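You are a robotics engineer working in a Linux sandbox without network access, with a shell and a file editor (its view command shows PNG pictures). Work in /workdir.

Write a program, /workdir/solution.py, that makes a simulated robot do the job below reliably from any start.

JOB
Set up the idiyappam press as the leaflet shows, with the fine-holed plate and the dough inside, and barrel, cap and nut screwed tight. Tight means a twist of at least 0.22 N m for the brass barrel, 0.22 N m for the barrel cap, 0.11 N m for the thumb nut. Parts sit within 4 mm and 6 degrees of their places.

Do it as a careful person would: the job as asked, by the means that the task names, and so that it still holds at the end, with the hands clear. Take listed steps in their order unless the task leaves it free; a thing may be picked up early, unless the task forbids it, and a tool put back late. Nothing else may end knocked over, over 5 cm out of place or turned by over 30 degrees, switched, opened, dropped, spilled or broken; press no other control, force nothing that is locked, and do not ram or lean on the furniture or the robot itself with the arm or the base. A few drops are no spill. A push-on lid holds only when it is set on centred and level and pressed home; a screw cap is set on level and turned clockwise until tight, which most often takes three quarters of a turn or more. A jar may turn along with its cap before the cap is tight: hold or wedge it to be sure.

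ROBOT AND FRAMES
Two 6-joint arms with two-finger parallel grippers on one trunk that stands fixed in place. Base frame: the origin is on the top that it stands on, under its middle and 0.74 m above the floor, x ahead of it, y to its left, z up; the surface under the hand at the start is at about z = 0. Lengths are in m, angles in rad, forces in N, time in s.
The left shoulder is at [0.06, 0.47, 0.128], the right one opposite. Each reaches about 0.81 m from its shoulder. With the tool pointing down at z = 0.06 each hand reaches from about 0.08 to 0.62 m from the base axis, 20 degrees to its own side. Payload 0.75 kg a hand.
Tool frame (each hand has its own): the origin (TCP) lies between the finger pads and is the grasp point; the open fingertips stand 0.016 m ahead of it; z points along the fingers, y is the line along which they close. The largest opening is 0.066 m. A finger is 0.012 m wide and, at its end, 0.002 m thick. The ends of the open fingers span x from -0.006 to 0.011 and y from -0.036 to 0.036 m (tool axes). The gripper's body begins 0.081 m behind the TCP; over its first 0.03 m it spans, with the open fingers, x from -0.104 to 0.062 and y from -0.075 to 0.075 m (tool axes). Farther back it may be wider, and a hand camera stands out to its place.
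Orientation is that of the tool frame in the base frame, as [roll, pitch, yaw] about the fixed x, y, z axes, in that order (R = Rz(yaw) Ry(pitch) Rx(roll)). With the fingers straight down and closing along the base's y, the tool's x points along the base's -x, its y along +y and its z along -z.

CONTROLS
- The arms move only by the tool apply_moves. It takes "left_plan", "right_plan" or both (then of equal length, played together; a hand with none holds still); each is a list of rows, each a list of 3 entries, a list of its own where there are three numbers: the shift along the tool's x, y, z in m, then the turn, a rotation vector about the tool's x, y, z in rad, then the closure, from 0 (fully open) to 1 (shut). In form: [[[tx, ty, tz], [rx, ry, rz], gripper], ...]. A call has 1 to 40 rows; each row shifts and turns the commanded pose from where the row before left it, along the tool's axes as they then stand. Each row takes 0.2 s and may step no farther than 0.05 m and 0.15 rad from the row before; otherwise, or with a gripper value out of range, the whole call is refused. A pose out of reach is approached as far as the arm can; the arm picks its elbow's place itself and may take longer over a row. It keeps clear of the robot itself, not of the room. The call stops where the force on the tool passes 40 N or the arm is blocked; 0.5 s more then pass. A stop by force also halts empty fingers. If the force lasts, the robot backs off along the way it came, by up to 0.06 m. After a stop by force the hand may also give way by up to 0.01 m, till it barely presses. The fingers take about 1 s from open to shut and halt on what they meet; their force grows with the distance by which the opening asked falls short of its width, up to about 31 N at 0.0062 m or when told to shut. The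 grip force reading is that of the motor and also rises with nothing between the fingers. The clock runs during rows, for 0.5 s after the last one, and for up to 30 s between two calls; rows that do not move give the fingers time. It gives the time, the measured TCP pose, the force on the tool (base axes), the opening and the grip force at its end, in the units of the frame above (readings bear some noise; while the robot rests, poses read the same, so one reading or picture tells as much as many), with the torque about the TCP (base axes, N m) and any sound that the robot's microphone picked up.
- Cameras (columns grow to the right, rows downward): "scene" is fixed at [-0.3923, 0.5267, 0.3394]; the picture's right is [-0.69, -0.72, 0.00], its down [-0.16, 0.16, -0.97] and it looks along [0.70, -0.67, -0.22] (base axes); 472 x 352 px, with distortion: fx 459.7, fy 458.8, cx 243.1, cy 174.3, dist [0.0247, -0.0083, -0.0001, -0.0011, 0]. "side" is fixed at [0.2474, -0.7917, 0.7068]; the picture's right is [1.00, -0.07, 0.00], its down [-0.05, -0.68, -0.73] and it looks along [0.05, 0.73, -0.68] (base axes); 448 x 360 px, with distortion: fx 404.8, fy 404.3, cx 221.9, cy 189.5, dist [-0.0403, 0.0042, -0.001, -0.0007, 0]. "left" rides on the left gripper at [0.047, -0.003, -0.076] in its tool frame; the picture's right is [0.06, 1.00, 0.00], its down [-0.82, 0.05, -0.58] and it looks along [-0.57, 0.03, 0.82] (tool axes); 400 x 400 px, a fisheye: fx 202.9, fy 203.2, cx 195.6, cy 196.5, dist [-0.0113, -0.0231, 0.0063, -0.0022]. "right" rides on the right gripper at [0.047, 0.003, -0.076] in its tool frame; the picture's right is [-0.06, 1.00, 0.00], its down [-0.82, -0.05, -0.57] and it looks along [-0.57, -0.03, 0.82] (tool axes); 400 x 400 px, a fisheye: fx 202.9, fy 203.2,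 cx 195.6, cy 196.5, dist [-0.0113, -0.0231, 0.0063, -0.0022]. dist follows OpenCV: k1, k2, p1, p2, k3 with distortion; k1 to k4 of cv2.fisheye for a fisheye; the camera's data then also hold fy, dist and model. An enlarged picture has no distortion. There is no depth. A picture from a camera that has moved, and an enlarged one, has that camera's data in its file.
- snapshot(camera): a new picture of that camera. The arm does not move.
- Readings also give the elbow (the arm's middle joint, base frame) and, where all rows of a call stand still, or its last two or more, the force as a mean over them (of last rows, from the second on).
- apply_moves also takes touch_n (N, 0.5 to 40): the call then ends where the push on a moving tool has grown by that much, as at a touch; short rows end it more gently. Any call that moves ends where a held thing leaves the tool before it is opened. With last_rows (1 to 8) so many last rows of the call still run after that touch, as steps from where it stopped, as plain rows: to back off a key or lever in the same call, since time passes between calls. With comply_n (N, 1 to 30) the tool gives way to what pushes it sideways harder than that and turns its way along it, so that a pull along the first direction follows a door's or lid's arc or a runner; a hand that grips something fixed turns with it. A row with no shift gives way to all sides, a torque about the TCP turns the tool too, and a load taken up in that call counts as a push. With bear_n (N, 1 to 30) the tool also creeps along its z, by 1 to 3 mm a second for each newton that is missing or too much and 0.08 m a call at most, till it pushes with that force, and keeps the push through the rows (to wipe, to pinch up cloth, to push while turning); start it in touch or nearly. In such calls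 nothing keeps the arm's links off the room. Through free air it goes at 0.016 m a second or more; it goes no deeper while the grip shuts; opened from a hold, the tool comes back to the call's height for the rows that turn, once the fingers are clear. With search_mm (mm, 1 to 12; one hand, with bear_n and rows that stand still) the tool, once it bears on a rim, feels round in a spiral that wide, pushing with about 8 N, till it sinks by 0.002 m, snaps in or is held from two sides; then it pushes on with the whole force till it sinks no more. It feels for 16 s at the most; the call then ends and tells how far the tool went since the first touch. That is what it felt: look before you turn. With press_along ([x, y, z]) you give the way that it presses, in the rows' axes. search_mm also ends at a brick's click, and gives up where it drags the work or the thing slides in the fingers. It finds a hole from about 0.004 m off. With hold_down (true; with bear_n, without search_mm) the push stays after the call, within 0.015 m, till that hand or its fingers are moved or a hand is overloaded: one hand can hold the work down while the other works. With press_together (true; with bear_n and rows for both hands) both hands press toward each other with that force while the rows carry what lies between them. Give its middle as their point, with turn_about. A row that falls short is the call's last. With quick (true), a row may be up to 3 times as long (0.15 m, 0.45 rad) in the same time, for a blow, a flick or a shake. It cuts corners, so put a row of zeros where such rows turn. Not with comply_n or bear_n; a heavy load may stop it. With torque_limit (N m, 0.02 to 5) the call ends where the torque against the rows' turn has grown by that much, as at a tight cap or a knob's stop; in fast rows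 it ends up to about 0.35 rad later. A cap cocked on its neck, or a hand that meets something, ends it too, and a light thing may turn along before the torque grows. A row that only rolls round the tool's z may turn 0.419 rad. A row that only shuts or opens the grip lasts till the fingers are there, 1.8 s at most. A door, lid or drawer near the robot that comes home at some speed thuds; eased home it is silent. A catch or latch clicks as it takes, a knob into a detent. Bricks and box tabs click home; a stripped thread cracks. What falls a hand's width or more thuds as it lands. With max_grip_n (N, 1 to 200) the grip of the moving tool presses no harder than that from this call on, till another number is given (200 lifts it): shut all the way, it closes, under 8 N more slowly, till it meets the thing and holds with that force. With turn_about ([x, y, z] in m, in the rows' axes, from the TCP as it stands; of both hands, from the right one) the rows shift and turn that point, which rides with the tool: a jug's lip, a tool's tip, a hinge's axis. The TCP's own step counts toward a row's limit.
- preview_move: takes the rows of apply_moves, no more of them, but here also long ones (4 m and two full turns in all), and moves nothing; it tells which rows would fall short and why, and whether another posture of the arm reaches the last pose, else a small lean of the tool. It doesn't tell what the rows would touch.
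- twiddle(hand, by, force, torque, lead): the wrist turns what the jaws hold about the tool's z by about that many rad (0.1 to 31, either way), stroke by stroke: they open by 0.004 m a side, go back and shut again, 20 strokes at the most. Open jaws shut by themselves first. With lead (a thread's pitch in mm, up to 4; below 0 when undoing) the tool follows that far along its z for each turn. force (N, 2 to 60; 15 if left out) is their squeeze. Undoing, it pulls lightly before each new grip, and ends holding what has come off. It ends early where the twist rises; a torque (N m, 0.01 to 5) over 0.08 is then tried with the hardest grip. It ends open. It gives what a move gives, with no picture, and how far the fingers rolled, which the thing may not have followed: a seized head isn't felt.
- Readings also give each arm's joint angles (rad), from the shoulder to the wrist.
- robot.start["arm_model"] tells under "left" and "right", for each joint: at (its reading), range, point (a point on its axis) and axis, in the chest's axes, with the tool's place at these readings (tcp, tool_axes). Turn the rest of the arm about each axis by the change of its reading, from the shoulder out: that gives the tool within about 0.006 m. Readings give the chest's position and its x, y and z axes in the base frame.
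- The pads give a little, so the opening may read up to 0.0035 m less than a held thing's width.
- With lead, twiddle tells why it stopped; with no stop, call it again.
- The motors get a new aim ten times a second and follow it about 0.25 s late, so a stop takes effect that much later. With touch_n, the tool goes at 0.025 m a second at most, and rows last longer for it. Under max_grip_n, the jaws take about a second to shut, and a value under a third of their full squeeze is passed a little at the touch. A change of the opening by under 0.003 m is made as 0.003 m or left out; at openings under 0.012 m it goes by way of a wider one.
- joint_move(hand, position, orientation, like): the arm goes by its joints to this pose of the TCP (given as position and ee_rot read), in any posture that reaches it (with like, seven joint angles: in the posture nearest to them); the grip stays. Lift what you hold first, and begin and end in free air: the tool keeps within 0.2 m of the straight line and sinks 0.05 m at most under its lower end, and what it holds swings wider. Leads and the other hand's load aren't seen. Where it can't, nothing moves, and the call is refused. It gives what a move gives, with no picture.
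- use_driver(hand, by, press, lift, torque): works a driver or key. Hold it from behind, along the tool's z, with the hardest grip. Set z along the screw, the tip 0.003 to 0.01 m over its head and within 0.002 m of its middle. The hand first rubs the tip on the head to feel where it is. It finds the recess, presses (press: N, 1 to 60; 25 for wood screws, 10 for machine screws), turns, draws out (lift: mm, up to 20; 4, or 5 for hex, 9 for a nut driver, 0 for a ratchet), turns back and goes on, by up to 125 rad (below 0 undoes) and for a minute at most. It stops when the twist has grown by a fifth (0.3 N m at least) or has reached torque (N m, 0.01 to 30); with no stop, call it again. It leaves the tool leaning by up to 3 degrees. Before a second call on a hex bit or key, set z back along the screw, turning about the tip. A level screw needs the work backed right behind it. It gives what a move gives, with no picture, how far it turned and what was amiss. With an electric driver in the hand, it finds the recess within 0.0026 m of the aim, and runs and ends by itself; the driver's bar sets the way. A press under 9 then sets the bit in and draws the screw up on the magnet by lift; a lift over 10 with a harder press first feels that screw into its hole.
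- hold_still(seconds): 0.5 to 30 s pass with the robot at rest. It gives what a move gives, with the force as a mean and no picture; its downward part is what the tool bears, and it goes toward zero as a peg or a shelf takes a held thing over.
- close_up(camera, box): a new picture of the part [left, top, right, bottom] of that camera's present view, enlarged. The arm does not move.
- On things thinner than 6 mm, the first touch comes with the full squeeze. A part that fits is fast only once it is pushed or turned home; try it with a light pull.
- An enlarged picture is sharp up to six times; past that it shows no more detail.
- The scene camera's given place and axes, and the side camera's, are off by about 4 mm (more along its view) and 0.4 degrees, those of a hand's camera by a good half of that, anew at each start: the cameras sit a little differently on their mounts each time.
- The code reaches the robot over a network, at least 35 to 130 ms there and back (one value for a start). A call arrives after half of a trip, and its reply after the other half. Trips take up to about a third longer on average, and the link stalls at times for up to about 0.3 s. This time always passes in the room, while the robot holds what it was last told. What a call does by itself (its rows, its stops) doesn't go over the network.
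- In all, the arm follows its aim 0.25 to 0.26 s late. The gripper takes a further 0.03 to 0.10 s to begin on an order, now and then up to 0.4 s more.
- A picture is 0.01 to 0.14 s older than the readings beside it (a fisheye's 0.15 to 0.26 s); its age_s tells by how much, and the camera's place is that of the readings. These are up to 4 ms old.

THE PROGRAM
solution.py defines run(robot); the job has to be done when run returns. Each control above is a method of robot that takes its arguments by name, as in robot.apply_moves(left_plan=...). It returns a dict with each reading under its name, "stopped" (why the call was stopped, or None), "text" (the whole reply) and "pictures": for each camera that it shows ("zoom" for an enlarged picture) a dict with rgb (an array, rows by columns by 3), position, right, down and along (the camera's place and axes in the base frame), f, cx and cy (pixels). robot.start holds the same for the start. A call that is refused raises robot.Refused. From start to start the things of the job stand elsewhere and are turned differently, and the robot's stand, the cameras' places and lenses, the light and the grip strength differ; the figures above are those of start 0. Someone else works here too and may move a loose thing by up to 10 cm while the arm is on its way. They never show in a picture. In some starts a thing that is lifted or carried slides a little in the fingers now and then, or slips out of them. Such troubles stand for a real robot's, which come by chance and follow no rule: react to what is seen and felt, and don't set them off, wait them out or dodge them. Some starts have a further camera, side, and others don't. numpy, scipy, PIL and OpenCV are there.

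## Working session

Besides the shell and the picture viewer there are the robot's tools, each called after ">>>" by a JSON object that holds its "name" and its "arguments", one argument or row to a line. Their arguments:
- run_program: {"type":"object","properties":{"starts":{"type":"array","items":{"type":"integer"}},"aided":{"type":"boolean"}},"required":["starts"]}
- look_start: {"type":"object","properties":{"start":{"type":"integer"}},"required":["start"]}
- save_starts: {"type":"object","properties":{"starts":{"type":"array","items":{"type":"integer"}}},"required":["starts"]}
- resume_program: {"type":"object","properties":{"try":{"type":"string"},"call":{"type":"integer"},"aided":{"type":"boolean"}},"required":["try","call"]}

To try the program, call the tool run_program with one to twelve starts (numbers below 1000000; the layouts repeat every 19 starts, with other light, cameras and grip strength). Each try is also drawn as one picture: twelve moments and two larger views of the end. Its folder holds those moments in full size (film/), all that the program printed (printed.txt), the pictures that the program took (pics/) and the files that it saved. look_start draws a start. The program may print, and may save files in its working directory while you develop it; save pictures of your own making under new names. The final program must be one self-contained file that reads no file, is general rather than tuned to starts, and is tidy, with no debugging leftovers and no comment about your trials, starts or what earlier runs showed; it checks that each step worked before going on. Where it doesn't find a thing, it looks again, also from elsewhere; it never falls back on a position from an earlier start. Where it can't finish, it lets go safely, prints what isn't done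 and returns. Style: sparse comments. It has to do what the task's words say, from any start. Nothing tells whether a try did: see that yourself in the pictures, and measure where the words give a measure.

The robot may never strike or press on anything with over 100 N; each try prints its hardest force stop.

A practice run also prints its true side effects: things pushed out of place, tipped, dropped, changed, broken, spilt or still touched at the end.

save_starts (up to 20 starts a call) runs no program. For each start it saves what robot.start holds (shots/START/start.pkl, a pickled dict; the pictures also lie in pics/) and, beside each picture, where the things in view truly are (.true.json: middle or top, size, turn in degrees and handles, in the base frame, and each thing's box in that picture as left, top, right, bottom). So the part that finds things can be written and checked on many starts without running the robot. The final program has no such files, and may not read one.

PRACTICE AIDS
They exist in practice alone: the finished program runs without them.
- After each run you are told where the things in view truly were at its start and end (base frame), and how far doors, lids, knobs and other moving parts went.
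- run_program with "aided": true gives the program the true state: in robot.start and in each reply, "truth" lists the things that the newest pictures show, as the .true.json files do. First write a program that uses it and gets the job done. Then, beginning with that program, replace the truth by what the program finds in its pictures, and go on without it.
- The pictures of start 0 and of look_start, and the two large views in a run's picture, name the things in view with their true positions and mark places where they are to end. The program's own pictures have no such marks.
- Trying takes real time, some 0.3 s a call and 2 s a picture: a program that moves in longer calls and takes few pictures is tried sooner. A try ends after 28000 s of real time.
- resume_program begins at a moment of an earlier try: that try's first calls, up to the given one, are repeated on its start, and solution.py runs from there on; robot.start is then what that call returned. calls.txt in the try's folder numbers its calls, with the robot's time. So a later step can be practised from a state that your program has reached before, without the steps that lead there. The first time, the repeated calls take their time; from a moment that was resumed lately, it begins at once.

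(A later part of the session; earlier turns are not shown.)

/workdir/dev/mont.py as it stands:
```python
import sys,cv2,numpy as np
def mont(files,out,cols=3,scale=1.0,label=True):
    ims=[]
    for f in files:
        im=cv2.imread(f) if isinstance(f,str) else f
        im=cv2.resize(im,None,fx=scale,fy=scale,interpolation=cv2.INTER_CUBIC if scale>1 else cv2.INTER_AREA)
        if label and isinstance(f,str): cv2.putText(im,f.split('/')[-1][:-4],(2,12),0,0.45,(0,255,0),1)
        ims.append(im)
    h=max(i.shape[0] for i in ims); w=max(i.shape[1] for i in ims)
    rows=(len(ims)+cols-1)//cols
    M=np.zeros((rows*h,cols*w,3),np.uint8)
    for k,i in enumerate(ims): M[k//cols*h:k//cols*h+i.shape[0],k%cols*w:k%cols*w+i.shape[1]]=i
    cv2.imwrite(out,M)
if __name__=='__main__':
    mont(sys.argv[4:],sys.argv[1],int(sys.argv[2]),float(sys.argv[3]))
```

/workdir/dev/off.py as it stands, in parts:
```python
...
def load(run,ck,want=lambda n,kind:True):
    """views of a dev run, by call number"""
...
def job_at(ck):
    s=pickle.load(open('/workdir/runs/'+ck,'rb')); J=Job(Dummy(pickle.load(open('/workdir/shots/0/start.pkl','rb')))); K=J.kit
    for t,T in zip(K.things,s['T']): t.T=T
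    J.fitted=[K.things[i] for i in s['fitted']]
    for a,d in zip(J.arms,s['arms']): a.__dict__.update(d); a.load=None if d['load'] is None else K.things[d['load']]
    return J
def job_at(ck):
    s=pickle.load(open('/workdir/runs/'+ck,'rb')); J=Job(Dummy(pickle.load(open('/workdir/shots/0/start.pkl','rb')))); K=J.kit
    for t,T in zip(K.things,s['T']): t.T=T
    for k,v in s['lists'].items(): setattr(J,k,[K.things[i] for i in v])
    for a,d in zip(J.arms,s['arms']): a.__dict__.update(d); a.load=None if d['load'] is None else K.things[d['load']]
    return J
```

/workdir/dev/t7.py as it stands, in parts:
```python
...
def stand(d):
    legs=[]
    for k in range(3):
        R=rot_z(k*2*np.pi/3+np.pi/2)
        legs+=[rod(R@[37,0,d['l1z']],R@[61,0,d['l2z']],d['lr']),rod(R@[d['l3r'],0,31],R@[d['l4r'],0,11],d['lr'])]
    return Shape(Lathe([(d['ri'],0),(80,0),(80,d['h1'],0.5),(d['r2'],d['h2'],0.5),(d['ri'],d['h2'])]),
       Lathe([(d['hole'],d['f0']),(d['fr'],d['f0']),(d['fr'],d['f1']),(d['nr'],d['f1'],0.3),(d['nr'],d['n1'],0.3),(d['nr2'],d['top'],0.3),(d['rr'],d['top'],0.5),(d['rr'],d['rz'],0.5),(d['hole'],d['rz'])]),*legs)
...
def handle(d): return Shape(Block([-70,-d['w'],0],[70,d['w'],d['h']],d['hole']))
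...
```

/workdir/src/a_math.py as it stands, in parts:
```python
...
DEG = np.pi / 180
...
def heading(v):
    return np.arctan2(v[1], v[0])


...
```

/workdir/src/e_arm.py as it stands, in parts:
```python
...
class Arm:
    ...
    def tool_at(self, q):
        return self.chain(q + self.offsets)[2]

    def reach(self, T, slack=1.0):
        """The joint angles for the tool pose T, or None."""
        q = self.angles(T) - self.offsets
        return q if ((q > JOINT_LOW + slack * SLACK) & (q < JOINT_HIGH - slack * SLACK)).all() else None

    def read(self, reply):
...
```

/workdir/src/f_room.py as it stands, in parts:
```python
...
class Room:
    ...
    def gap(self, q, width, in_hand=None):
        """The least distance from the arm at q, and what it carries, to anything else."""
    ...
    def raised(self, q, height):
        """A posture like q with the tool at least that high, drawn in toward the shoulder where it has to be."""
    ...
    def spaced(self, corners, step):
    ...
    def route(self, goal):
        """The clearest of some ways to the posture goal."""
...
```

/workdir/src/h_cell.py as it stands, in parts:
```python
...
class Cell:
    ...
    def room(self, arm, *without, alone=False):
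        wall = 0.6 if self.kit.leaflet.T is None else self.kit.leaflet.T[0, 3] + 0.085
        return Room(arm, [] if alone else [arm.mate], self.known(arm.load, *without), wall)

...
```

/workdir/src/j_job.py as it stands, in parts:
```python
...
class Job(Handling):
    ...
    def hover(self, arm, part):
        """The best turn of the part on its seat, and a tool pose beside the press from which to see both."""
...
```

```bash
cd /workdir && cat dev/o_dev.py dev/kin.py dev/off.py dev/end.py dev/lg.py dev/build.py; cat dev/o_t.py
```

```text
import pickle, os, time, traceback, glob
np.set_printoptions(suppress=True,linewidth=200,precision=2)
NM={'stand':'press stand','plate rest':'plate rest','barrel':'brass barrel','cap':'barrel cap','plunger':'brass plunger','nut':'thumb nut','handle':'cross handle','dough':'dough roll','fine-holed plate':'fine-holed plate','leaflet':'leaflet','saucer':'steel saucer'}
RESUME=None; RB=None; LOGF=None; DEPTH=[0]; JOB=None
class Log:
    def __init__(s,robot,n=0): s.r=robot; s.n=n; s.log=[]; s.start=robot.start; s.Refused=robot.Refused; s.truth={}; s.t=0; s._add('start',{},robot.start)
    def _add(s,n,k,r):
        d={a:b for a,b in r.items() if a!='pictures'}; d['pictures']={}; d['call']=s.n; s.t=r.get('time_s',s.t)
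        for t in r.get('truth') or []: s.truth[t['name']]=t
        for c,p in r.get('pictures',{}).items():
            f=sorted((x for x in os.listdir('pics') if x.endswith('_'+c+'.png')),key=lambda x:int(x.split('_')[0]))
            d['pictures'][c]=dict({a:b for a,b in p.items() if a!='rgb'},file=f[-1] if f else None); p['file']=f[-1] if f else None
        s.log.append((n,k,d))
        if r.get('stopped') or 'out of reach' in r.get('text','') or any(w in r.get('text','').lower() for w in('sound','heard')): say('!!',extra(r))
    def __getattr__(s,n):
        if n.startswith('__'): raise AttributeError(n)
        def f(**k):
            s.n+=1
            try: r=getattr(s.r,n)(**k)
            except s.Refused as e: say('REFUSED',n,e); raise
            s._add(n,k,r); return r
        return f
    def save(s): pickle.dump(s.log,open('log.pkl','wb'))
def say(*a):
    if LOGF: print(f'{RB.n:4d} {RB.t:4.0f} '+' '*DEPTH[0],*a,file=LOGF,flush=True)
def state(J):
    K=J.kit; ix=lambda t:None if t is None else K.things.index(t)
    return dict(T=[t.T for t in K.things],n=RB.n,calibrated=J.calibrated,lists={k:[ix(t) for t in getattr(J,k)] for k in('fitted','to_do','tight')},
        arms=[dict({k:v for k,v in a.__dict__.items() if k not in('robot','load','reply','mate')},load=ix(a.load),reply={k:v for k,v in a.reply.items() if k!='pictures'}) for a in J.arms])
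def ckpt(J,name):
    pickle.dump(state(J),open(f'ck_{RB.n}.pkl','wb')); say(f'== {name}: ck_{RB.n}')
def restore(cls,robot,path):
    s=pickle.load(open(path,'rb')); robot.n=s['n']; robot.start=dict(robot.start,**{k:v for a in s['arms'] for k,v in a['reply'].items() if k not in robot.start}); robot.start['pictures']={a['side']:a['lens'] for a in s['arms']}
    J=cls(robot); K=J.kit
    for t,T in zip(K.things,s['T']): t.T=T
    for k,v in s['lists'].items(): setattr(J,k,[K.things[i] for i in v])
    J.calibrated=s['calibrated']
    for a,d in zip(J.arms,s['arms']): a.__dict__.update(d); a.load=None if d['load'] is None else K.things[d['load']]
    return J
def errs(J,only=None):
    out=[]
    for t in J.kit.things:
        if only and t not in only: continue
        if t.T is None: out.append(t.name[:7]+' NONE'); continue
        if t.name in NM and NM[t.name] in RB.truth:
            W=RB.truth[NM[t.name]]; out.append(f'{t.name[:7]} {((t.centre()-W["centre"])*1e3).round().astype(int)}')
        else: out.append(f'{t.name[:7]} {(t.centre()*1e3).round().astype(int)}')
    return ' '.join(out)
def overlay(v,items,name=None,k=1):
    im=cv2.resize(v.rgb[:,:,::-1].copy(),None,fx=k,fy=k,interpolation=cv2.INTER_CUBIC)
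    for i,(shape,T) in enumerate(items):
        X=v.visible_edges(shape,T,[h for j,h in enumerate(items) if j!=i])[0]
        for u in v.project(apply(T,X)) if len(X) else []:
            u=np.round((u+0.5)*k-0.5).astype(int); im[u[1],u[0]]=(255,0,255); im[u[1],u[0]+1]=(255,255,0)
    if name: cv2.imwrite(name,im)
    return im
def rd(arm):
    r=arm.reply; s=arm.side; return f"F{np.array(r[s+'_ft_force'])} M{np.array(r[s+'_moment'])} w{arm.width*1e3:.1f} g{r[s+'_grip_force']} stop={r['stopped']}"
def tr(name):
    t=RB.truth.get(NM.get(name,name)); return '' if t is None else f"true {t['centre']} yaw {t['yaw']} tilt {t['tilt']}"
def extra(r):
    return ' | '.join(l for l in r['text'].split('\n') if not l.startswith(('left_','right_','chest','time_s')))[:400]
SC=np.array([1e3,1e3,1e3,57.3,57.3,57.3])
def brief(x):
    if isinstance(x,Arm): return x.side
    if isinstance(x,Thing): return x.name[:7]
    if isinstance(x,np.ndarray) and x.shape==(4,4): return f'{(x[:3,3]*1e3).round().astype(int)}L{lean(x)/DEG:.0f}'.replace('  ',' ')
    if isinstance(x,(float,np.floating)): return f'{x:.3f}'
    if isinstance(x,(tuple,list)): return '('+','.join(map(brief,x[:4]))+')'
    if isinstance(x,(dict,Room,View)): return '.'
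    return str(x)
_best_fit=best_fit
def best_fit(views,shape,guess,*a,**k):
    f=_best_fit(views,shape,guess,*a,**k); t=next((t for t in JOB.kit.things if t.shape is shape),JOB.kit.dough if len(shape.solids)==1 else JOB.kit.stand); W=RB.truth.get(NM.get(t.name))
    say(f'fit {t.name[:7]} q{f.quality:.2f} d',(gap(f.T,guess)*SC).round(1),'at',(f.T[:3,3]*1e3).round(1),f'L{lean(f.T)/DEG:.1f}','' if W is None else f'err {((t.centre(f.T)-W["centre"])*1e3).round(1)}')
    overlay(views[0],[(shape,f.T)],f'v{RB.n:04d}.jpg'); return f
def traced(owner,name,after=None,before=None):
    g=getattr(owner,name) if owner else globals()[name]
    def f(*a,**k):
        shown=a[1:] if owner and owner is not Arm else a
        if before: before(*a)
        say(name,*[brief(x) for x in shown]); DEPTH[0]+=1; t=time.process_time()
        try: r=g(*a,**k)
        except Trouble as e: say('x',e); raise
        finally: DEPTH[0]-=1
        t=time.process_time()-t
        if r is not None or after: say('->',name,'' if r is None else brief(r),after(*a) if after else '')
        return r
    if owner: setattr(owner,name,f)
    else: globals()[name]=f
for _n in('put_down','set_aside','free_hands','pick','put_on','is_seated','turn_handle','look_round','screw','screw_against','place_stand','calibrate','find_press','find_on_press'):
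    traced(Job,_n)
traced(Job,'recover',before=lambda J,p:ckpt(J,'recover'))
traced(Job,'take_stock',lambda J:errs(J))
traced(Job,'mount',lambda J,p:tr(p.name),lambda J,p:ckpt(J,'mount '+p.name))
traced(Job,'tighten',lambda J,p:tr(p.name),lambda J,p:ckpt(J,'tighten '+p.name))
traced(Job,'close_on',lambda J,a,p:f'w{a.width*1e3:.1f}')
traced(Job,'stroke',lambda J,a,p,*_:tr(p.name)+f' z{a.tool[2,3]*1e3:.1f}')
traced(Job,'lower',lambda J,a,T,*_:f'left {(gap(a.load.T,T)*SC).round(1)}')
traced(None,'hole_count')
traced(Job,'insert',before=lambda J,a,p,T:say('entry',(gap(p.T,T)*SC).round(1)))
_trace=Arm.trace
def _tr(a,poses,**k):
    if len(poses)==len(SPIRAL) and a.load and k.get('rest')==1 and norm(poses[0][:3,3]-poses[-1][:3,3])<0.001:
        z=a.tool[2,3]; _trace(a,poses,**k); say(f'wiggle {(z-poses[-1][2,3])*1e3:.1f}>{(a.tool[2,3]-poses[-1][2,3])*1e3:.1f} at {a.load.T[2,3]*1e3:.0f}')
    else: _trace(a,poses,**k)
Arm.trace=_tr
_next_hop=next_hop
def next_hop(part,*a,**k):
    arm,G,stop=r=_next_hop(part,*a,**k); say('hop',part.name[:7],arm.side,'tilt',round(np.arccos(np.clip(-G[2,2],-1,1))/DEG),None if stop is None else brief(stop[0])); return r
def go(J):
    J.work(); print('left to do:',[p.name for p in J.to_do],f'calls {RB.n} t {RB.t:.0f} cpu {time.process_time():.0f}')
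def run(robot):
    global RB,LOGF,JOB
    RB=Log(robot); LOGF=open('log.txt','w')
    try:
        JOB=restore(Job,RB,RESUME) if RESUME else Job(RB)
        go(JOB)
    except Exception: print(traceback.format_exc()[-1200:])
    finally: RB.save()
def reread(J,n):
    RB.n=n
    for a in J.arms: a.read(RB.start); a.aim=None; a.closure=float(np.clip(1-a.width/OPENING,0,1))
def yaws(tag,*names):
    RB.snapshot(camera='scene'); print(tag,' '.join(f"{n} {RB.truth[NM[n]]['yaw']:.0f} z{RB.truth[NM[n]]['centre'][2]}" for n in names))
"""kinematic dry run of the whole job on the saved layouts"""
import sys; sys.path.insert(0,'/workdir/dev')
exec(open('/workdir/dev/off.py').read())
OUT=[]; MING={}
def setq(a,q):
    a.q=np.array(q); a.tool=a.tool_at(a.q)
    if a.load: a.load.T=a.tool@a.in_hand
def follow(a,path,rest=0,free=True):
    J.t+=0.2*len(path)+0.7; J.n+=1
    for q in path: setq(a,q)
def play(a,steps,**k):
    J.t+=0.2*len(steps)+0.7; J.n+=1
    T=a.tool
    for S in steps: T=T@S
    q=a.angles(T)
    if abs(q[5])>3: raise Trouble('roll limit')
    setq(a,q); return False
def roll(a,angle,step,pitch=0.0,push=0.0,**k):
    J.t+=0.2*abs(angle)/step+0.7; J.n+=1
    if 'torque_limit' in k and J.left<0: angle=0.2
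    q=a.q.copy(); q[5]+=a.sign*angle
    if abs(q[5])>2.98: raise Trouble('roll limit')
    setq(a,q)
    if 'torque_limit' in k:
        J.left-=angle*pitch/2/np.pi
        if J.left<0: a.reply={'stopped':'torque'}; return True
    return False
def open_to(a,w,rest=0): a.width=min(w,OPENING)
Arm.follow,Arm.play,Arm.roll,Arm.open_to=follow,play,roll,open_to
Arm.relax=lambda a:None
def close_on(J,arm,part): arm.width=part.width
Arm.learn=lambda *a:None; Job.close_on=close_on; Job.look_at=lambda J,*a:True; Job.look_in_hand=lambda J,a:True
_t=Job.tighten
def tighten(J,part): J.left=part.rise; _t(J,part)
Job.tighten=tighten
_n=next_hop
def next_hop(part,*a,**k):
    arm,G,stop=r=_n(part,*a,**k); OUT.append(f'{arm.side[0]}{round(np.arccos(np.clip(-G[2,2],-1,1))/DEG)}'+('' if stop is None else f'>({stop[0][0,3]:.2f},{stop[0][1,3]:.2f},{lean(stop[0])/DEG:.0f})')); return r
_s=Job.screw_against
def screw_against(J,arm,limit,held,guide,way,G):
    T=pose(guide.T[:3,3],rot_z(way))@G; h=arm.mate
    OUT.append(f'[{held.name[:4]} {way/DEG:.0f} cam{T[2,0]:+.0f} sl{-T[2,2]:.2f} st{strain(h.reach(T,0)):.1f}]'); return _s(J,arm,limit,held,guide,way,G)
Job.screw_against=screw_against; Job.look_round=lambda J,*a:True
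_r=Arm.roll
def roll2(a,angle,step,*x,**k):
    if step==0.08: J.kit.handle.T=J.kit.handle.T@spin(-angle); OUT.append(f'turn{angle/DEG:.0f}')
    return _r(a,angle,step,*x,**k)
Arm.roll=roll2
_h=Job.hover
def hover(J,arm,part):
    R,look=_h(J,arm,part); seat=J.seat(part); mouth=0.025*circle(1,0.3)+np.r_[seat[:2,3],J.top()]
    OUT.append(f'v{arm.sight(arm.reach(look,0),mouth):.1f}'); return R,look
Job.hover=hover
for s in map(int,sys.argv[1:]):
    J=layout(s); J.t=J.n=0; OUT.clear(); t0=time.time(); S=J.kit.stand.T
    for a in J.arms: a.width=OPENING
    try:
        for p in J.kit.parts:
            OUT.append(p.name[:4]+':'); J.mount(p)
        OUT.append('handle %.0f'%(wrap(heading(J.kit.handle.T[:,0])-heading(J.kit.stand.T[:,0]),np.pi/3)/DEG))
    except Trouble as e: OUT.append('TROUBLE '+str(e))
    print(s,f'moved {apart(S,J.kit.stand.T)*1e3:.0f} t{J.t:.0f} n{J.n} cpu{time.time()-t0:.0f}',' '.join(OUT),flush=True)
import sys,glob,pickle,json,time; sys.path.insert(0,'/workdir/dev')
for _f in sorted(glob.glob('/workdir/src/*.py')): exec(compile(open(_f).read(),_f,'exec'))
from mont import mont
np.set_printoptions(suppress=True,linewidth=200,precision=2)
SURVEYS=['010_start19']+sorted(f.split('/')[-1] for f in glob.glob('/workdir/runs/011_*'))
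def pic(run,p): return dict(p,rgb=cv2.imread(f'/workdir/runs/{run}/pics/'+p['file'])[:,:,::-1].copy())
class Fake:
    def __init__(s,run):
        s.log=pickle.load(open(f'/workdir/runs/{run}/log.pkl','rb')); s.start=dict(s.log[0][2]); s.start['pictures']={c:pic(run,p) for c,p in s.start['pictures'].items()}
def survey(run):
    rb=Fake(run); A={h:Arm(rb,h) for h in('left','right')}; rec,truth=pickle.load(open(f'/workdir/runs/{run}/rec.pkl','rb')); V={}
    for h,kind,q,w,p in rec:
        a=A[h]; a.q=q; a.width=w; V.setdefault(kind,[]).append(View(pic(run,list(p.values())[0]),a))
    return rb,A,V,truth
def true_pose(t):
    T=pose(t['centre'],rot_z(t['yaw']*DEG)@rot_y((t.get('tilt') or 0)*DEG)); return T@pose((0,0,-t['size'][2]/2))
def draw(v,items,k=2,mask=True):
    im=v.rgb[:,:,::-1].copy()
    if mask:
        e=cv2.morphologyEx(v.free.astype(np.uint8),cv2.MORPH_GRADIENT,np.ones((2,2),np.uint8))>0; im[e]=(0,200,0)
    im=cv2.resize(im,None,fx=k,fy=k,interpolation=cv2.INTER_CUBIC)
    for shape,T in items:
        X=v.visible_edges(shape,T,[])[0]
        for u in v.project(apply(T,X)):
            u=np.round((u+0.5)*k-0.5).astype(int); im[u[1],u[0]]=(255,0,255); im[u[1],u[0]+1]=(255,255,0)
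    return im
class Dummy:
    def __init__(s,start): s.start=start
def load(run,ck,want=lambda n,kind:True):
    """views of a dev run, by call number"""
    s=pickle.load(open('/workdir/runs/'+ck,'rb')); log=pickle.load(open(f'/workdir/runs/{run}/log.pkl','rb')); A={}
    for d in s['arms']:
        a=Arm.__new__(Arm); a.__dict__.update(d); a.load=None; A[d['side']]=a
    V={}
    for n,k,r in log:
        for h,a in A.items():
            if h+'_position' in r: a.read(r)
        if n in('close_up','snapshot') and want(r['call'],n): V[r['call']]=View(pic(run,list(r['pictures'].values())[0]),A[k['camera']])
    K=Kit()
    for t,T in zip(K.things,s['T']): t.T=T
    return V,K,A,log
NM={'stand':'press stand','plate rest':'plate rest','barrel':'brass barrel','cap':'barrel cap','plunger':'brass plunger','nut':'thumb nut','handle':'cross handle','dough':'dough roll','fine-holed plate':'fine-holed plate','leaflet':'leaflet','saucer':'steel saucer'}
def layout(s):
    T={}
    for f in glob.glob(f'/workdir/shots/{s}/pics/*.true.json'):
        for t in json.load(open(f))['things']: T[t['name']]=t
    if s==10: T=pickle.load(open('/workdir/runs/011_start29/rec.pkl','rb'))[1]
    J=Job(Dummy(pickle.load(open(f'/workdir/shots/{s}/start.pkl','rb')))); K=J.kit
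    for t in K.things:
        if t.name in NM: t.T=true_pose(T[NM[t.name]])
    for t,n in zip(K.spares,('slotted plate','star plate')): t.T=true_pose(T[n])
    for a in J.arms: a.q=a.reach(pose((0.3,-0.5*a.sign,0.25),DOWN)); a.tool=a.tool_at(a.q)
    return J
def note(*a): pass
def topview(J,extra=(),k=600):
    im=np.full((int(0.85*k),int(1.2*k),3),255,np.uint8); px=lambda p:(int((0.6-p[1])*k),int((0.75-p[0])*k))
    for t in J.known():
        for p in apply(t.T,t.shape.points): cv2.circle(im,px(p),1,(0,140,200) if t.colour=='brass' else (90,90,90),-1)
    for a in J.arms:
        cv2.circle(im,px(a.shoulder),5,(0,0,0),-1); cv2.circle(im,px(a.shoulder),int(0.5*k),(200,200,200),1)
    for p,c in extra: cv2.circle(im,px(p),3,c,-1)
    return im
def job_at(ck):
    s=pickle.load(open('/workdir/runs/'+ck,'rb')); J=Job(Dummy(pickle.load(open('/workdir/shots/0/start.pkl','rb')))); K=J.kit
    for t,T in zip(K.things,s['T']): t.T=T
    J.fitted=[K.things[i] for i in s['fitted']]
    for a,d in zip(J.arms,s['arms']): a.__dict__.update(d); a.load=None if d['load'] is None else K.things[d['load']]
    return J
def job_at(ck):
    s=pickle.load(open('/workdir/runs/'+ck,'rb')); J=Job(Dummy(pickle.load(open('/workdir/shots/0/start.pkl','rb')))); K=J.kit
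    for t,T in zip(K.things,s['T']): t.T=T
    for k,v in s['lists'].items(): setattr(J,k,[K.things[i] for i in v])
    for a,d in zip(J.arms,s['arms']): a.__dict__.update(d); a.load=None if d['load'] is None else K.things[d['load']]
    return J
"""end.py run: checks the end state from the logged truth"""
import pickle,sys,glob,numpy as np
Z={'fine-holed plate':72,'brass barrel':100,'dough roll':98.5,'brass plunger':173.5,'barrel cap':140,'cross handle':207,'thumb nut':224.5}
w=lambda a,p:(a+p/2)%p-p/2
for run in sorted(glob.glob('/workdir/runs/'+sys.argv[1]+'*')):
    T={}; seq=[]
    for n,k,r in pickle.load(open(run+'/log.pkl','rb')):
        T.update({t['name']:t for t in r.get('truth') or []})
        if 0<k.get('torque_limit',1)<0.2 and r['stopped']: seq.append((k['torque_limit'],T['thumb nut']['yaw']-T['brass plunger']['yaw']))
    S=np.array(T['press stand']['centre'])*1e3; d={n:np.linalg.norm(np.array(T[n]['centre'])*1e3-[S[0],S[1],z]) for n,z in Z.items()}
    h,p,s,nut=(T[n]['yaw'] for n in('cross handle','brass plunger','press stand','thumb nut'))
    first=[a for l,a in seq if l<0.1]; n=max(d,key=d.get)
    print(run[-7:],f"worst {n[-5:]} {d[n]:.1f} h-p {w(h-p,90):.0f} h-s {w(h-s,60):.0f}",f"nut past snug {(first[-1]-(nut-p)+20)%360-20:.0f}" if first else '')
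"""lg.py run [from to]: full log of a call range; without range a digest"""
import sys,re,glob
for run in sorted(glob.glob('/workdir/runs/'+sys.argv[1]+'*')):
    try: L=open(run+'/log.txt').read().split('\n')[:-1]
    except OSError: print(run,'no log'); continue
    tidy=lambda l:re.sub(r' +',' ',l.replace('np.float64','')).replace('[ ','[').strip()[:190]
    print('#',run.split('/')[-1])
    if len(sys.argv)>2:
        for l in L:
            if int(sys.argv[2])<=int(l[:4])<=int(sys.argv[3]): print(tidy(re.sub(r"\w+ joints allow.*?\] \|",'',l)))
        continue
    out=[]; last=None
    for l in L:
        n=int(l[:4]); b=l[10:].strip()
        if b.startswith('== mount'): out.append(f'\n {n} {b[9:13]}:')
        elif b.startswith('== recover') and n: out.append(f'RECOVER@{n}')
        elif b.startswith('hop'): out.append(re.sub(r'hop .*? (left|right) tilt ',lambda m:m[1][0],tidy(b)).replace(' None',''))
        elif b.startswith('x '):
            if b!=last: out.append(f'X@{n}<{b[2:]}>')
        elif b.startswith('-> stroke'):
            m=re.match(r'-> stroke \((.*?),(\w+)',b); out.append(f'{float(m[1]):.1f}'+'T'*(m[2]=='True'))
        elif b.startswith('fit') and float(re.search(r' q([\d.]+)',b)[1])<0.6: out.append(f'lowq@{n}({b[4:8]} {re.search(r" q([0-9.]+)",b)[1]})')
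        elif b.startswith('wiggle'): out.append(f'W@{n}({b[7:]})')
        elif b.startswith('-> insert False'): out.append(f'BLOCKED@{n}')
        elif b.startswith('-> is_seated False'): out.append(f'UNSEATED@{n}')
        elif b.startswith('-> hole_count'): out.append('h'+b.split()[2])
        elif b.startswith('-> take_stock') and 'NONE' in b: out.append('missing:'+','.join(re.findall(r'(\S+) ?\S* NONE',b)))
        elif b.startswith(('!!','REFUSED')) and 'torque grew' not in b: out.append(f'!@{n}<'+re.sub(r"\w+ joints allow.*?\] \|",'',b[2:]).strip()[:110]+'>')
        last=b
    print(' '.join(out), '| end',L[-1][:10] if L else '')
import sys,glob
s=''.join(open(f).read() for f in sorted(glob.glob('/workdir/src/*.py')))
for f in sys.argv[1:]: s+='\n\n'+open(f).read()
open('/workdir/solution.py','w').write(s); compile(s,'solution.py','exec'); print(len(s.split('\n')),'lines')
def go(J):
    import re
    K=J.kit; arm=J.arms[1]; part=K.nut; part.T=pose((-0.006,-0.356,0)); n=0
    J.park(arm.mate); J.travel(arm,pose((0.18,-0.2,0.22),rot_z(1.1)@DOWN))
    for yaw in (0.5,2.1):
        try: RB.joint_move(hand='right',position=[-0.006,-0.356,0.1],orientation=Rotation.from_matrix(rot_z(yaw)@DOWN).as_euler('xyz').tolist()); print('moved')
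        except RB.Refused as e: print(str(e)[:200])
    rng=np.random.default_rng(0); room=J.room(arm); room.points=room.points[:1]+5; res=[]
    while len(res)<260:
        ln,way,roll=rng.uniform(25,70)*DEG,rng.uniform(180,260)*DEG,rng.uniform(0,2*np.pi)
        R=rot_z(way)@rot_y(np.pi-ln)@rot_z(roll); w=OPENING
        tips=np.array([(x,s*w/2,0.016) for x in(-0.002,0.009) for s in(-1,1)])@R.T
        low=tips[tips[:,2].argmin()]; tip=min((t for t in tips if t[2]<low[2]+0.006),key=lambda t:t@[0.6,0.8,0])
        tool=pose(part.T[:3,3]+[0,0,0.012]-tip,R); q=arm.angles(tool)
        if q[0]>1.32 or q[2]>3.05 or abs(q[5])>2.98 or room.hand_gap(tool,w)<0: continue
        far=shifted(tool,np.array([0.08,0.1,0.03])); q0=arm.angles(far)
        if q0[0]>1.32 or abs(q0[5])>3: continue
        aims=[arm.aim]+[arm.chain(arm.q+(q0-arm.q)*k/3)[2] for k in range(1,4)]+[tool]
        rows=[[S[:3,3].tolist(),rot_log(S[:3,:3]).tolist(),0.0] for S in (inverse(A)@B for A,B in zip(aims,aims[1:]))]
        try: t=RB.preview_move(right_plan=rows)['text']
        except RB.Refused as e: continue
        m=re.search(r'\(row (\d).*short by ([\d.]+) m',t)
        res.append((0 if 'every row' in t else float(m.group(2))+(m.group(1)!='4') if m else 2,ln/DEG,way/DEG,roll/DEG,q,tool))
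    pickle.dump(res,open('res.pkl','wb'))
    for r in sorted(res,key=lambda r:r[0])[:14]: print(*[np.round(x,3) for x in r[:5]])
    print(sum(r[0]>1 for r in res))
```

```bash
cd /workdir && python3 dev/lg.py 048 | cut -c1-700
```

```text
# 048_start38
h61 
 59 fine: l15 
 84 barr: l60 5.2 5.2 5.2 0.1T 0.2T 
 183 doug: l30 
 219 plun: r0 
 253 cap:: r0 5.2 5.2 5.2 0.2T 0.2T 
 355 hand: r0 lowq@389(plun 0.49) lowq@391(hand 0.37) UNSEATED@391 X@391<the handle does not sit at its place> RECOVER@391 missing:1] lowq@442(hand 0.47) UNSEATED@442 
 442 hand: r0 
 475 nut:: r0 W@495(3.2>1.1 at 234) 5.2 5.2 5.2 5.2 5.2 5.2 5.2 1.6T 0.5T 1.2T 0.2T lowq@675(stan 0.59) | end  676 1094 
# 048_start40
h61 
 59 fine: l15 
 86 barr: r60 5.2 5.2 5.2 0.1T 0.2T 
 182 doug: l30 
 220 plun: r0 
 251 cap:: r0 5.2 5.2 5.2 0.3T 0.1T 
 356 hand: r0 lowq@392(plun 0.59) 
 393 nut:: r0 !@404<heard: thud | stopped in row 17 (right hand): the held thing left the tool; the commanded pose is now the meas> X@404<the right arm was stopped on its way> RECOVER@404 
 432 nut:: r0 5.2 5.2 5.2 5.2 5.2 5.2 5.2 2.0T 0.0T 1.2T 0.3T | end  633  976 
# 048_start42
h61 
 59 fine: l0 
 84 barr: l30 W@107(2.7>0.7 at 71) 5.2 5.2 5.2T 0.1T 
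 167 doug: l0 
 200 plun: r15 W@230(2.5>-0.4 at 123) 
 236 cap:: r15 [380 50 0]L0 l0 5.2 5.2 5.2 0.1T 0.2T 
 367 hand: r0 [360 -10 0]L0 l0 W@411(2.9>-0.3 at 217) W@416(2.8>1.6 at 207) W@418(2.8>3.1 at 205) W@420(5.5>5.1 at 203) lowq@424(plun 0.53) lowq@426(hand 0.39) UNSEATED@426 X@426<the handle does not sit at its place> RECOVER@426 missing:0] lowq@476(hand 0.51) UNSEATED@476 
 476 hand: l0 
 512 nut:: r30 5.2 5.2 5.2 5.2 5.2 5.2 5.2 1.5T 0.1T 1.4T 0.3T | end  731 1158 
# 048_start44
h61 
 59 fine: l15 !@70<stopped in row 9 (left hand): the held thing left the tool; the commanded pose is now the measured one> X@70<the left arm was stopped on its way> RECOVER@70 h0 h0 lowq@126(spar 0.27) h65 missing:spare 
 126 fine: r0 lowq@130(fine 0.48) X@130<the fine-holed plate is not where it was> RECOVER@130 h0 h0 lowq@181(spar 0.28) h64 missing:spare 
 181 fine: r0 lowq@185(fine 0.51) X@185<the fine-holed plate is not where it was> RECOVER@185 h0 h1 lowq@236(spar 0.27) h63 missing:spare 
 236 fine: r0 lowq@240(fine 0.53) X@240<the fine-holed plate is not where it was> RECOVER@240 h0 h0 lowq@291(spar 0.28) h63 missing:spare 
 291 fine: r0 lowq@295(fine 0.50) X@295<the fine-holed plate is not where it was> | end  295  816 
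# 048_start45
h61 
 59 fine: l15 
 107 barr: l90 [200 66 34]L97 l60 W@142(2.9>-4.0 at 77) 5.2 5.2 5.2 0.3T 0.1T 
 213 doug: l15 W@243(4.1>-1.9 at 119) 
 250 plun: r0 
 284 cap:: r15 [290 -180 0]L0 r0 5.2 5.2 5.2 0.3T 0.1T 
 417 hand: r0 
 452 nut:: r15 !@481<heard: thud> lowq@485(nut  0.39) lowq@486(nut  0.24) UNSEATED@486 X@486<the nut does not sit at its place> RECOVER@486 
 511 nut:: l15 W@536(2.6>2.4 at 227) !@539<heard: thud> lowq@543(nut  0.23) lowq@544(nut  0.24) UNSEATED@544 X@544<the nut does not sit at its place> RECOVER@544 missing:0] 
 591 nut:: X@591<the nut is not to be seen> RECOVER@591 missing:1] 
 639 nut:: X@639<the nut is not to be seen> RECOVER@639 missing:1] 
 687 nut:: X@687<the nut is not to be seen> | end  687 1220 
# 048_start47
h61 
 59 fine: l0 
 102 barr: r45 5.2 5.2 5.2 0.2T 0.3T 
 197 doug: l0 
 231 plun: r15 
 264 cap:: r0 [290 -30 0]L0 l0 5.2 5.2 5.2 0.4T 0.1T 
 389 hand: r0 [290 -30 0]L0 lowq@394(hand 0.08) X@394<the handle is not where it was> RECOVER@394 
 414 hand: l0 
 449 nut:: r30 5.2 5.2 5.2 5.2 5.2 5.2 5.2 1.5T 0.1T 1.1T 0.1T | end  647 1039 
# 048_start49
h61 
 59 fine: l0 
 84 barr: l105 [220 176 34]L97 l60 5.2 5.2 5.2 0.1T 0.2T 
 185 doug: l0 
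 219 plun: r15 
 252 cap:: r15 [350 0 0]L0 l0 W@306(2.7>-1.0 at 177) 5.2 5.2 5.2 0.2T 0.1T 
 373 hand: r0 [340 0 0]L0 l0 
 428 nut:: r15 !@438<stopped in row 5 (right hand): the held thing left the tool; the commanded pose is now the measured one> X@438<the right arm was stopped on its way> RECOVER@438 
 467 nut:: X@467<neither hand can take the nut> RECOVER@467 
 489 nut:: X@489<neither hand can take the nut> RECOVER@489 
 511 nut:: X@511<neither hand can take the nut> RECOVER@511 
 533 nut:: X@533<neither hand can take the nut> | end  533  904 
# 048_start50
h61 
 59 fine: l15 
 84 barr: l60 lowq@98(stan 0.54) X@98<the stand is not where it was> RECOVER@98 
 125 barr: l60 lowq@140(stan 0.53) X@140<the stand is not where it was> RECOVER@140 
 167 barr: l60 lowq@183(stan 0.55) X@183<the stand is not where it was> RECOVER@183 
 210 barr: l60 !@222<stopped in row 4 (left hand): the held thing left the tool; the commanded pose is now the measured one> X@222<the left arm was stopped on its way> RECOVER@222 
 247 barr: l60 5.2 5.2 5.2 0.3T 0.1T 
 342 doug: l30 
 378 plun: r0 
 410 cap:: r0 5.2 5.2 5.2 0.2T 0.2T 
 512 hand: r0 
 548 nut:: r15 5.2 5.2 5.2 5.2 5.2 5.2 5.2 1.7T 0.1T 1.4T 0.1T | end  751 1257 
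# 048_start51
h61 
 59 fine: l0 
 86 barr: l60 5.2 5.2 5.2T 0.1T 
 172 doug: l15 
 209 plun: r0 
 243 cap:: r0 5.2 5.2 5.2T 0.1T 
 338 hand: r0 lowq@375(plun 0.56) 
 376 nut:: r0 5.2 5.2 5.2 5.2 5.2 5.2 5.2 1.7T 0.1T 1.2T 0.2T | end  575  900 
# 048_start52
h61 h61 
 85 fine: lowq@90(stan 0.10) X@90<the stand is not where it was> RECOVER@90 h61 
 112 fine: l0 
 138 barr: l60 5.2 5.2 5.2 0.4T 0.1T 
 231 doug: l0 
 266 plun: r15 
 300 cap:: r15 [370 40 0]L0 l0 5.2 5.2 5.2 0.2T 0.1T 
 425 hand: r0 [360 0 0]L0 l0 
 483 nut:: r30 5.2 5.2 5.2 5.2 5.2 5.2 5.2 1.5T 0.1T 1.4T 0.3T | end  699 1136 
# 048_start54
h61 
 59 fine: lowq@63(stan 0.07) X@63<the stand is not where it was> RECOVER@63 h61 h61 
 112 fine: l0 [260 10 0]L0 lowq@129(fine 0.57) r0 
 156 barr: l60 5.2 5.2 5.2 0.3T !@238<stopped in row 11 (right hand): the held thing left the tool; the commanded pose is now the measured one> 1.3 lowq@243(barr 0.16) X@243<the barrel is not seen on the press> RECOVER@243 
 292 barr: 0.1T 0.3T 
 326 doug: l30 W@354(2.9>0.5 at 127) 
 362 plun: r0 
 396 cap:: r0 5.2 5.2 5.2T 0.1T 
 491 hand: r30 [340 -260 0]L0 r0 W@527(3.5>-0.2 at 232) 
 543 nut:: r15 X@553<there is no clear way for the right arm> RECOVER@553 
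 582 nut:: r15 5.2 5.2 5.2 5.2 5.2 5.2 5.2 1.6T 0.2T 1.1T 0.4T | end  791 1412 
# 048_start55
h61 
 59 fine: l0 !@70<stopped in row 4 (left hand): the held thing left the tool; the commanded pose is now the measured one> X@70<the left arm was stopped on its way> RECOVER@70 h61 
 98 fine: l0 
 123 barr: r45 !@137<stops so far: 1, the hardest at 40 N | stopped in row 3 (right hand): the force on the tool passed its limit a> X@137<the right arm was stopped on its way> RECOVER@137 
 169 barr: l90 [230 186 34]L97 l60 5.2 5.2 5.2 0.4T 0.1T 
 273 doug: l0 
 308 plun: r30 
 343 cap:: r0 [240 -60 0]L0 !@354<stops so far: 1, the hardest at 40 N | stopped in row 5 (right hand): the held thing left the tool; the comman> X@354<the right arm was stopped on its way> RECOVER@354 
 380 cap:: r0 [240 -60 0]L0 l0 5.2 5.2 5.2T 0.1T 
 502 hand: r0 [230 -30 0]L0 lowq@507(hand 0.48) X@507<the handle is not where it was> RECOVER@507 
 527 hand: r0 [260 -50 0]L0 l0 W@574(2.9>0.8 at 208) W@576(3.5>2.3 at 206) W@578(3.9>0.0 at 200) 
 584 nut:: r30 5.2 5.2 5.2 5.2 5.2 5.2 5.2 1.7T 0.1T 1.2T 0.1T | end  808 1346 
```

```bash
cd /workdir && python3 dev/lg.py 048_start54 228 292 | cut -c1-260; python3 dev/lg.py 048_start54 543 556 | cut -c1-220;  python3 dev/lg.py 048_start55 502 508 | cut -c1-220
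```

```text
# 048_start54
228 482 -> close_on w48.3
229 484 !! stopped in row 5 (right hand): the torque grew by the amount asked; the commanded pose is now the measured one
232 486 -> stroke (0.329,True) true [0.3, -0.139, 0.1] yaw -101.0 tilt 0 z130.3
232 486 stroke right barrel 5.200 0.308
234 487 fit barrel q0.80 d [-0. -0.2 -0.1 -0.1 0.2 0. ] at [302.3 -137.7 60.5] L0.2 err [2.2 1.3 0.5]
236 489 close_on right barrel
237 491 -> close_on w48.3
238 496 !! stopped in row 11 (right hand): the held thing left the tool; the commanded pose is now the measured one
241 499 -> stroke (1.333,False) true [0.302, -0.124, 0.1] yaw -99.0 tilt 0 z129.5
241 499 stroke right barrel 5.200 0.308
243 501 fit barrel q0.16 d [-1.3 -0.3 2.7 -0.1 -0.1 -0. ] at [301. -138. 62.6] L0.2 err [5.7 -10. -2.4]
243 501 x the barrel is not seen on the press
243 501 x the barrel is not seen on the press
243 501 x the barrel is not seen on the press
243 501 x the barrel is not seen on the press
243 501 == recover: ck_243
243 501 recover barrel
243 501 free_hands
249 508 take_stock
268 550 find_press (.,.,.,.)
268 550 -> find_press True
292 629 find_press (.,.,.,.)
292 629 -> find_press True
292 629 -> take_stock stand [0 1 1] fine-ho [1 1 0] barrel [0 1 0] dough [-5 0 0] plunger [3 3 0] cap [3 1 0] handle [1 0 0] nut [3 3 -1] leaflet [2 6 -1] plate r [-4 3 -5] saucer [-5 0 -1] 
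292 629 == mount barrel: ck_292
292 629 mount barrel
292 629 == tighten barrel: ck_292
292 629 tighten barrel
292 629 screw right barrel 0.308
292 629 stroke right barrel 5.200 0.308
# 048_start54
543 1008 fit handle q0.77 d [-0.1 -0.6 -1.6 0.1 0.3 0.1] at [300.6 -122.9 199.4] L0.3 err [1.7 1.1 0.4]
543 1008 -> is_seated True
543 1008 -> mount true [0.299, -0.124, 0.207] yaw -11.0 tilt 0
543 1008 == mount nut: ck_543
543 1008 mount nut
543 1008 place_stand
543 1008 hop nut right tilt 15 None
543 1008 pick right nut [3 -5 19]L165
546 1017 fit nut q0.72 d [-0.1 -0.2 1.2 0. -0. 0. ] at [405.2 -178.6 1.2] L0.0 err [2.6 2.4 0.4]
548 1018 fit nut q0.75 d [-0.1 0.2 -0.2 -0.2 -0.1 -0. ] at [405.1 -178.4 1. ] L0.2 err [2.5 2.6 0.2]
550 1020 fit nut q0.69 d [0. -0.3 0.1 -0.1 -0.1 0.1] at [405.1 -178.7 1.1] L0.3 err [2.5 2.4 0.3]
550 1020 close_on right nut
551 1022 -> close_on w27.1
553 1024 fit nut q0.69 d [0.7 -0.9 -1.4 -4.6 -2.8 0.3] at [403.8 -180.9 37. ] L6.0 err [2.8 1.9 -0.9]
553 1024 put_on right nut
553 1024 x there is no clear way for the right arm
553 1024 x there is no clear way for the right arm
553 1024 == recover: ck_553
553 1024 recover nut
553 1024 free_hands
554 1026 set_aside right
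554 1026 put_down right [405 -179 1]L0 [3 -5 18]L165
556 1028 fit nut q0.71 d [0.1 0.1 0.2 0.2 -0.2 0.4] at [407.2 -178.1 42.1] L0.8 err [2.5 2.9 -0.7]
# 048_start55
502 832 fit cap q0.77 d [0.1 -0.2 0.2 -0.2 0.1 -0. ] at [329.2 69.5 128.7] L0.2 err [-2.8 0.8 0.7]
502 832 -> is_seated True
502 832 -> tighten true [0.332, 0.069, 0.14] yaw -39.0 tilt 0
502 832 -> mount true [0.332, 0.069, 0.14] yaw -39.0 tilt 0
502 832 == mount handle: ck_502
502 832 mount handle
502 832 place_stand
502 832 hop handle right tilt 0 [230 -30 0]L0
502 832 pick right handle [0 0 20]L180
507 844 fit handle q0.48 d [-1.6 -3.4 0.2 0.1 -0. 0.2] at [404.4 -175.6 0.2] L0.1 err [33.4 49.4 0.2]
507 844 x the handle is not where it was
507 844 x the handle is not where it was
507 844 == recover: ck_507
507 844 recover handle
507 844 free_hands
```

```bash
cd /workdir && python3 dev/lg.py 048_start38 370 392 | cut -c1-200; python3 dev/lg.py 048_start45 470 486 | cut -c1-200;  python3 dev/lg.py 048_start45 528 544 | cut -c1-200
```

```text
# 048_start38
371 564 fit handle q0.70 d [0. 0. -0. 0. 0. 0.] at [291.2 -81.4 238.9] L0.2 err [3.2 -2.5 -0.1]
371 564 lower right [290 -81 230]L0
374 568 -> lower True left [-0.8 0.7 2.3 0.2 -0.1 -0. ]
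375 568 entry [0.1 -0.3 29.2 0. 0.1 0.1]
375 568 insert right handle [290 -81 200]L0
375 568 lower right [290 -81 214]L0 0.004
380 575 -> lower True left [1.2 -0.3 -1.2 0.1 -0.4 -0.1]
381 582 lower right [290 -81 200]L0 0.002
385 587 -> lower True left [0.3 0.3 2.1 0. -0.2 -0.3]
385 587 -> insert True
387 590 is_seated right handle 0.000
388 590 fit stand q0.60 d [-0.1 0.4 0.1 0.2 0.1 -0.2] at [289.8 -80.7 0.1] L0.2 err [2.9 -0.8 0.6]
389 590 fit plunger q0.49 d [0.3 -0.2 -0.7 -0.1 0.1 -5.4] at [290.3 -81.4 120.4] L0.2 err [2.5 -1.5 -0.1]
390 590 fit handle q0.75 d [0.2 -0.2 10.7 -0.8 0.1 0.9] at [290.3 -81.7 209.8] L0.8 err [3.3 -1.6 -0.2]
391 590 fit handle q0.37 d [-2.1 -1.1 0. 0. 0. 0.9] at [288. -82.6 199.1] L0.0 err [1. -2.6 -10.9]
391 590 -> is_seated False
391 590 x the handle does not sit at its place
391 590 x the handle does not sit at its place
391 590 == recover: ck_391
391 590 recover handle
391 590 free_hands
# 048_start45
471 712 fit nut q0.73 d [0. 0. 0. 0. 0. -0.] at [189.8 -63.5 238.6] L0.4 err [5.2 -1.6 -0.2]
471 712 lower right [190 -63 230]L0
474 716 -> lower True left [1.6 -0. 1.2 0.3 -0.2 -0.1]
477 718 entry [-1.4 -1.6 12.6 -0.5 0.3 0.2]
477 718 insert right nut [190 -63 215]L0
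477 718 lower right [190 -63 220]L0 0.002
480 722 -> lower True left [0.6 0.8 1.1 0.5 -0.1 0.1]
480 722 -> insert True
481 724 !! heard: thud
482 726 is_seated right nut 0.005
483 726 fit stand q0.75 d [0.2 0. 0.3 0.1 0.1 0.2] at [191.3 -64.4 0.3] L0.1 err [3.4 -1.4 0.8]
484 726 fit handle q0.81 d [-0.4 0.1 0.1 0. 0.1 0.9] at [191.2 -64.4 199.4] L0.2 err [4.2 -1.5 0.4]
485 726 fit nut q0.39 d [-0.6 3.3 10. -0.6 -0.3 0. ] at [190.6 -61.2 231. ] L0.7 err [-77.1 -350.2 230.2]
486 726 fit nut q0.24 d [-1.5 -2.4 -0. 0. -0. -0. ] at [189.7 -66.9 220.9] L0.0 err [-77.9 -356. 220.1]
486 726 -> is_seated False
486 726 x the nut does not sit at its place
486 726 x the nut does not sit at its place
486 726 == recover: ck_486
486 726 recover nut
486 726 free_hands
# 048_start45
529 812 fit nut q0.72 d [0. 0. -0. 0. -0.1 -0. ] at [190.3 -63.2 235.7] L0.5 err [4. -0.6 4.9]
529 812 lower left [191 -64 229]L0
531 815 -> lower True left [-1.3 -0.4 1.3 0.1 -0.1 -0.1]
534 818 entry [-0.3 0.1 12.6 -0.1 0.2 -0.2]
534 818 insert left nut [191 -64 215]L0
534 818 lower left [191 -64 221]L0 0.002
536 824 wiggle 2.6>2.4 at 227
538 827 -> lower True left [0.6 0.4 1.6 -0.4 0.1 -0. ]
538 827 -> insert True
539 829 !! heard: thud
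540 830 is_seated left nut 0.005
541 830 fit stand q0.71 d [0.2 0.3 0.2 -0. 0.1 -0.1] at [191. -63.9 0.2] L0.1 err [3.1 -0.9 0.7]
542 830 fit handle q0.81 d [-0.2 -0. -0.7 0. 0.1 -0.2] at [191. -63.9 198.5] L0.1 err [4. -0.9 0.5]
543 830 fit nut q0.23 d [2.6 1.4 -1.8 -0.5 0.3 0. ] at [193.6 -62.4 218.1] L0.5 err [15.4 -64.7 202.3]
544 830 fit nut q0.24 d [3.2 1. -0. -0. 0. 0. ] at [194.2 -62.9 220. ] L0.0 err [15.9 -65.2 204.2]
544 830 -> is_seated False
544 830 x the nut does not sit at its place
544 830 x the nut does not sit at its place
544 830 == recover: ck_544
544 830 recover nut
544 830 free_hands
```

```bash
cd /workdir && cat > dev/t63.py <<'EOF'
exec(open('/workdir/dev/off.py').read())
J=job_at('048_start54/ck_553.pkl'); arm=J.arms[1]; part=J.kit.nut
print(arm.q, arm.tool[:3,3], arm.load.name)
R,look=J.hover(arm,part); q=arm.reach(look,0); room=J.room(arm)
print(look[:3,3],q, room.gap(q,arm.width,arm.in_hand), room.gap(arm.q,arm.width,arm.in_hand))
try: print(len(room.route(q)))
except Trouble as e: print(e)
for h in (0.15,0.19,0.23,0.27,0.31):
    way=[arm.q,room.raised(arm.q,h),room.raised(q,h),q]
    g=[room.gap(p,arm.width,arm.in_hand) for p in room.spaced(way,0.015)]
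    print(h,[arm.tool_at(w)[:3,3].round(3) for w in way],(np.array(g)*1e3).round().astype(int))
print(J.kit.stand.T[:3,3], heading(J.kit.handle.T[:,0])/DEG)
EOF
python3 dev/t63.py
```

```text
[0.57 0.41 1.61 0.28 1.15 1.44] [ 0.41 -0.18  0.06] nut
[ 0.29 -0.18  0.26] [ 0.74 -0.09  1.62  0.32  1.47  1.99] 0.033129473643253075 0.020817232483138257
there is no clear way for the right arm
0.15 [array([ 0.41, -0.18,  0.06]), array([ 0.41, -0.18,  0.15]), array([ 0.29, -0.18,  0.26]), array([ 0.29, -0.18,  0.26])] [17  9  4  1  0  0 11 20 25 19 11  5  5 10 14 18 25 33]
0.19 [array([ 0.41, -0.18,  0.06]), array([ 0.41, -0.18,  0.19]), array([ 0.29, -0.18,  0.26]), array([ 0.29, -0.18,  0.26])] [17  7  3  0  0  6 20 33 37 25 15 11  9  9 13 17 21 27 33]
0.23 [array([ 0.41, -0.18,  0.06]), array([ 0.41, -0.18,  0.23]), array([ 0.29, -0.18,  0.26]), array([ 0.29, -0.18,  0.26])] [17  7  3  0  0  3 17 31 34 35 34 34 23 15 14 17 20 23 27 30 33]
0.27 [array([ 0.41, -0.18,  0.06]), array([ 0.41, -0.18,  0.27]), array([ 0.29, -0.18,  0.27]), array([ 0.29, -0.18,  0.26])] [17  8  3  4  2  4 17 30 32 33 33 35 36 40 40 40 40 40 40 40 40 40 39 40 33]
0.31 [array([ 0.41, -0.18,  0.06]), array([ 0.41, -0.18,  0.31]), array([ 0.29, -0.18,  0.31]), array([ 0.29, -0.18,  0.26])] [17  7  6  5  6  8 20 28 30 35 35 36 40 40 40 40 40 40 40 40 40 40 40 40 40 40 40 40 40 40 33]
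[ 0.3  -0.12  0.  ] 170.14397052552727
```

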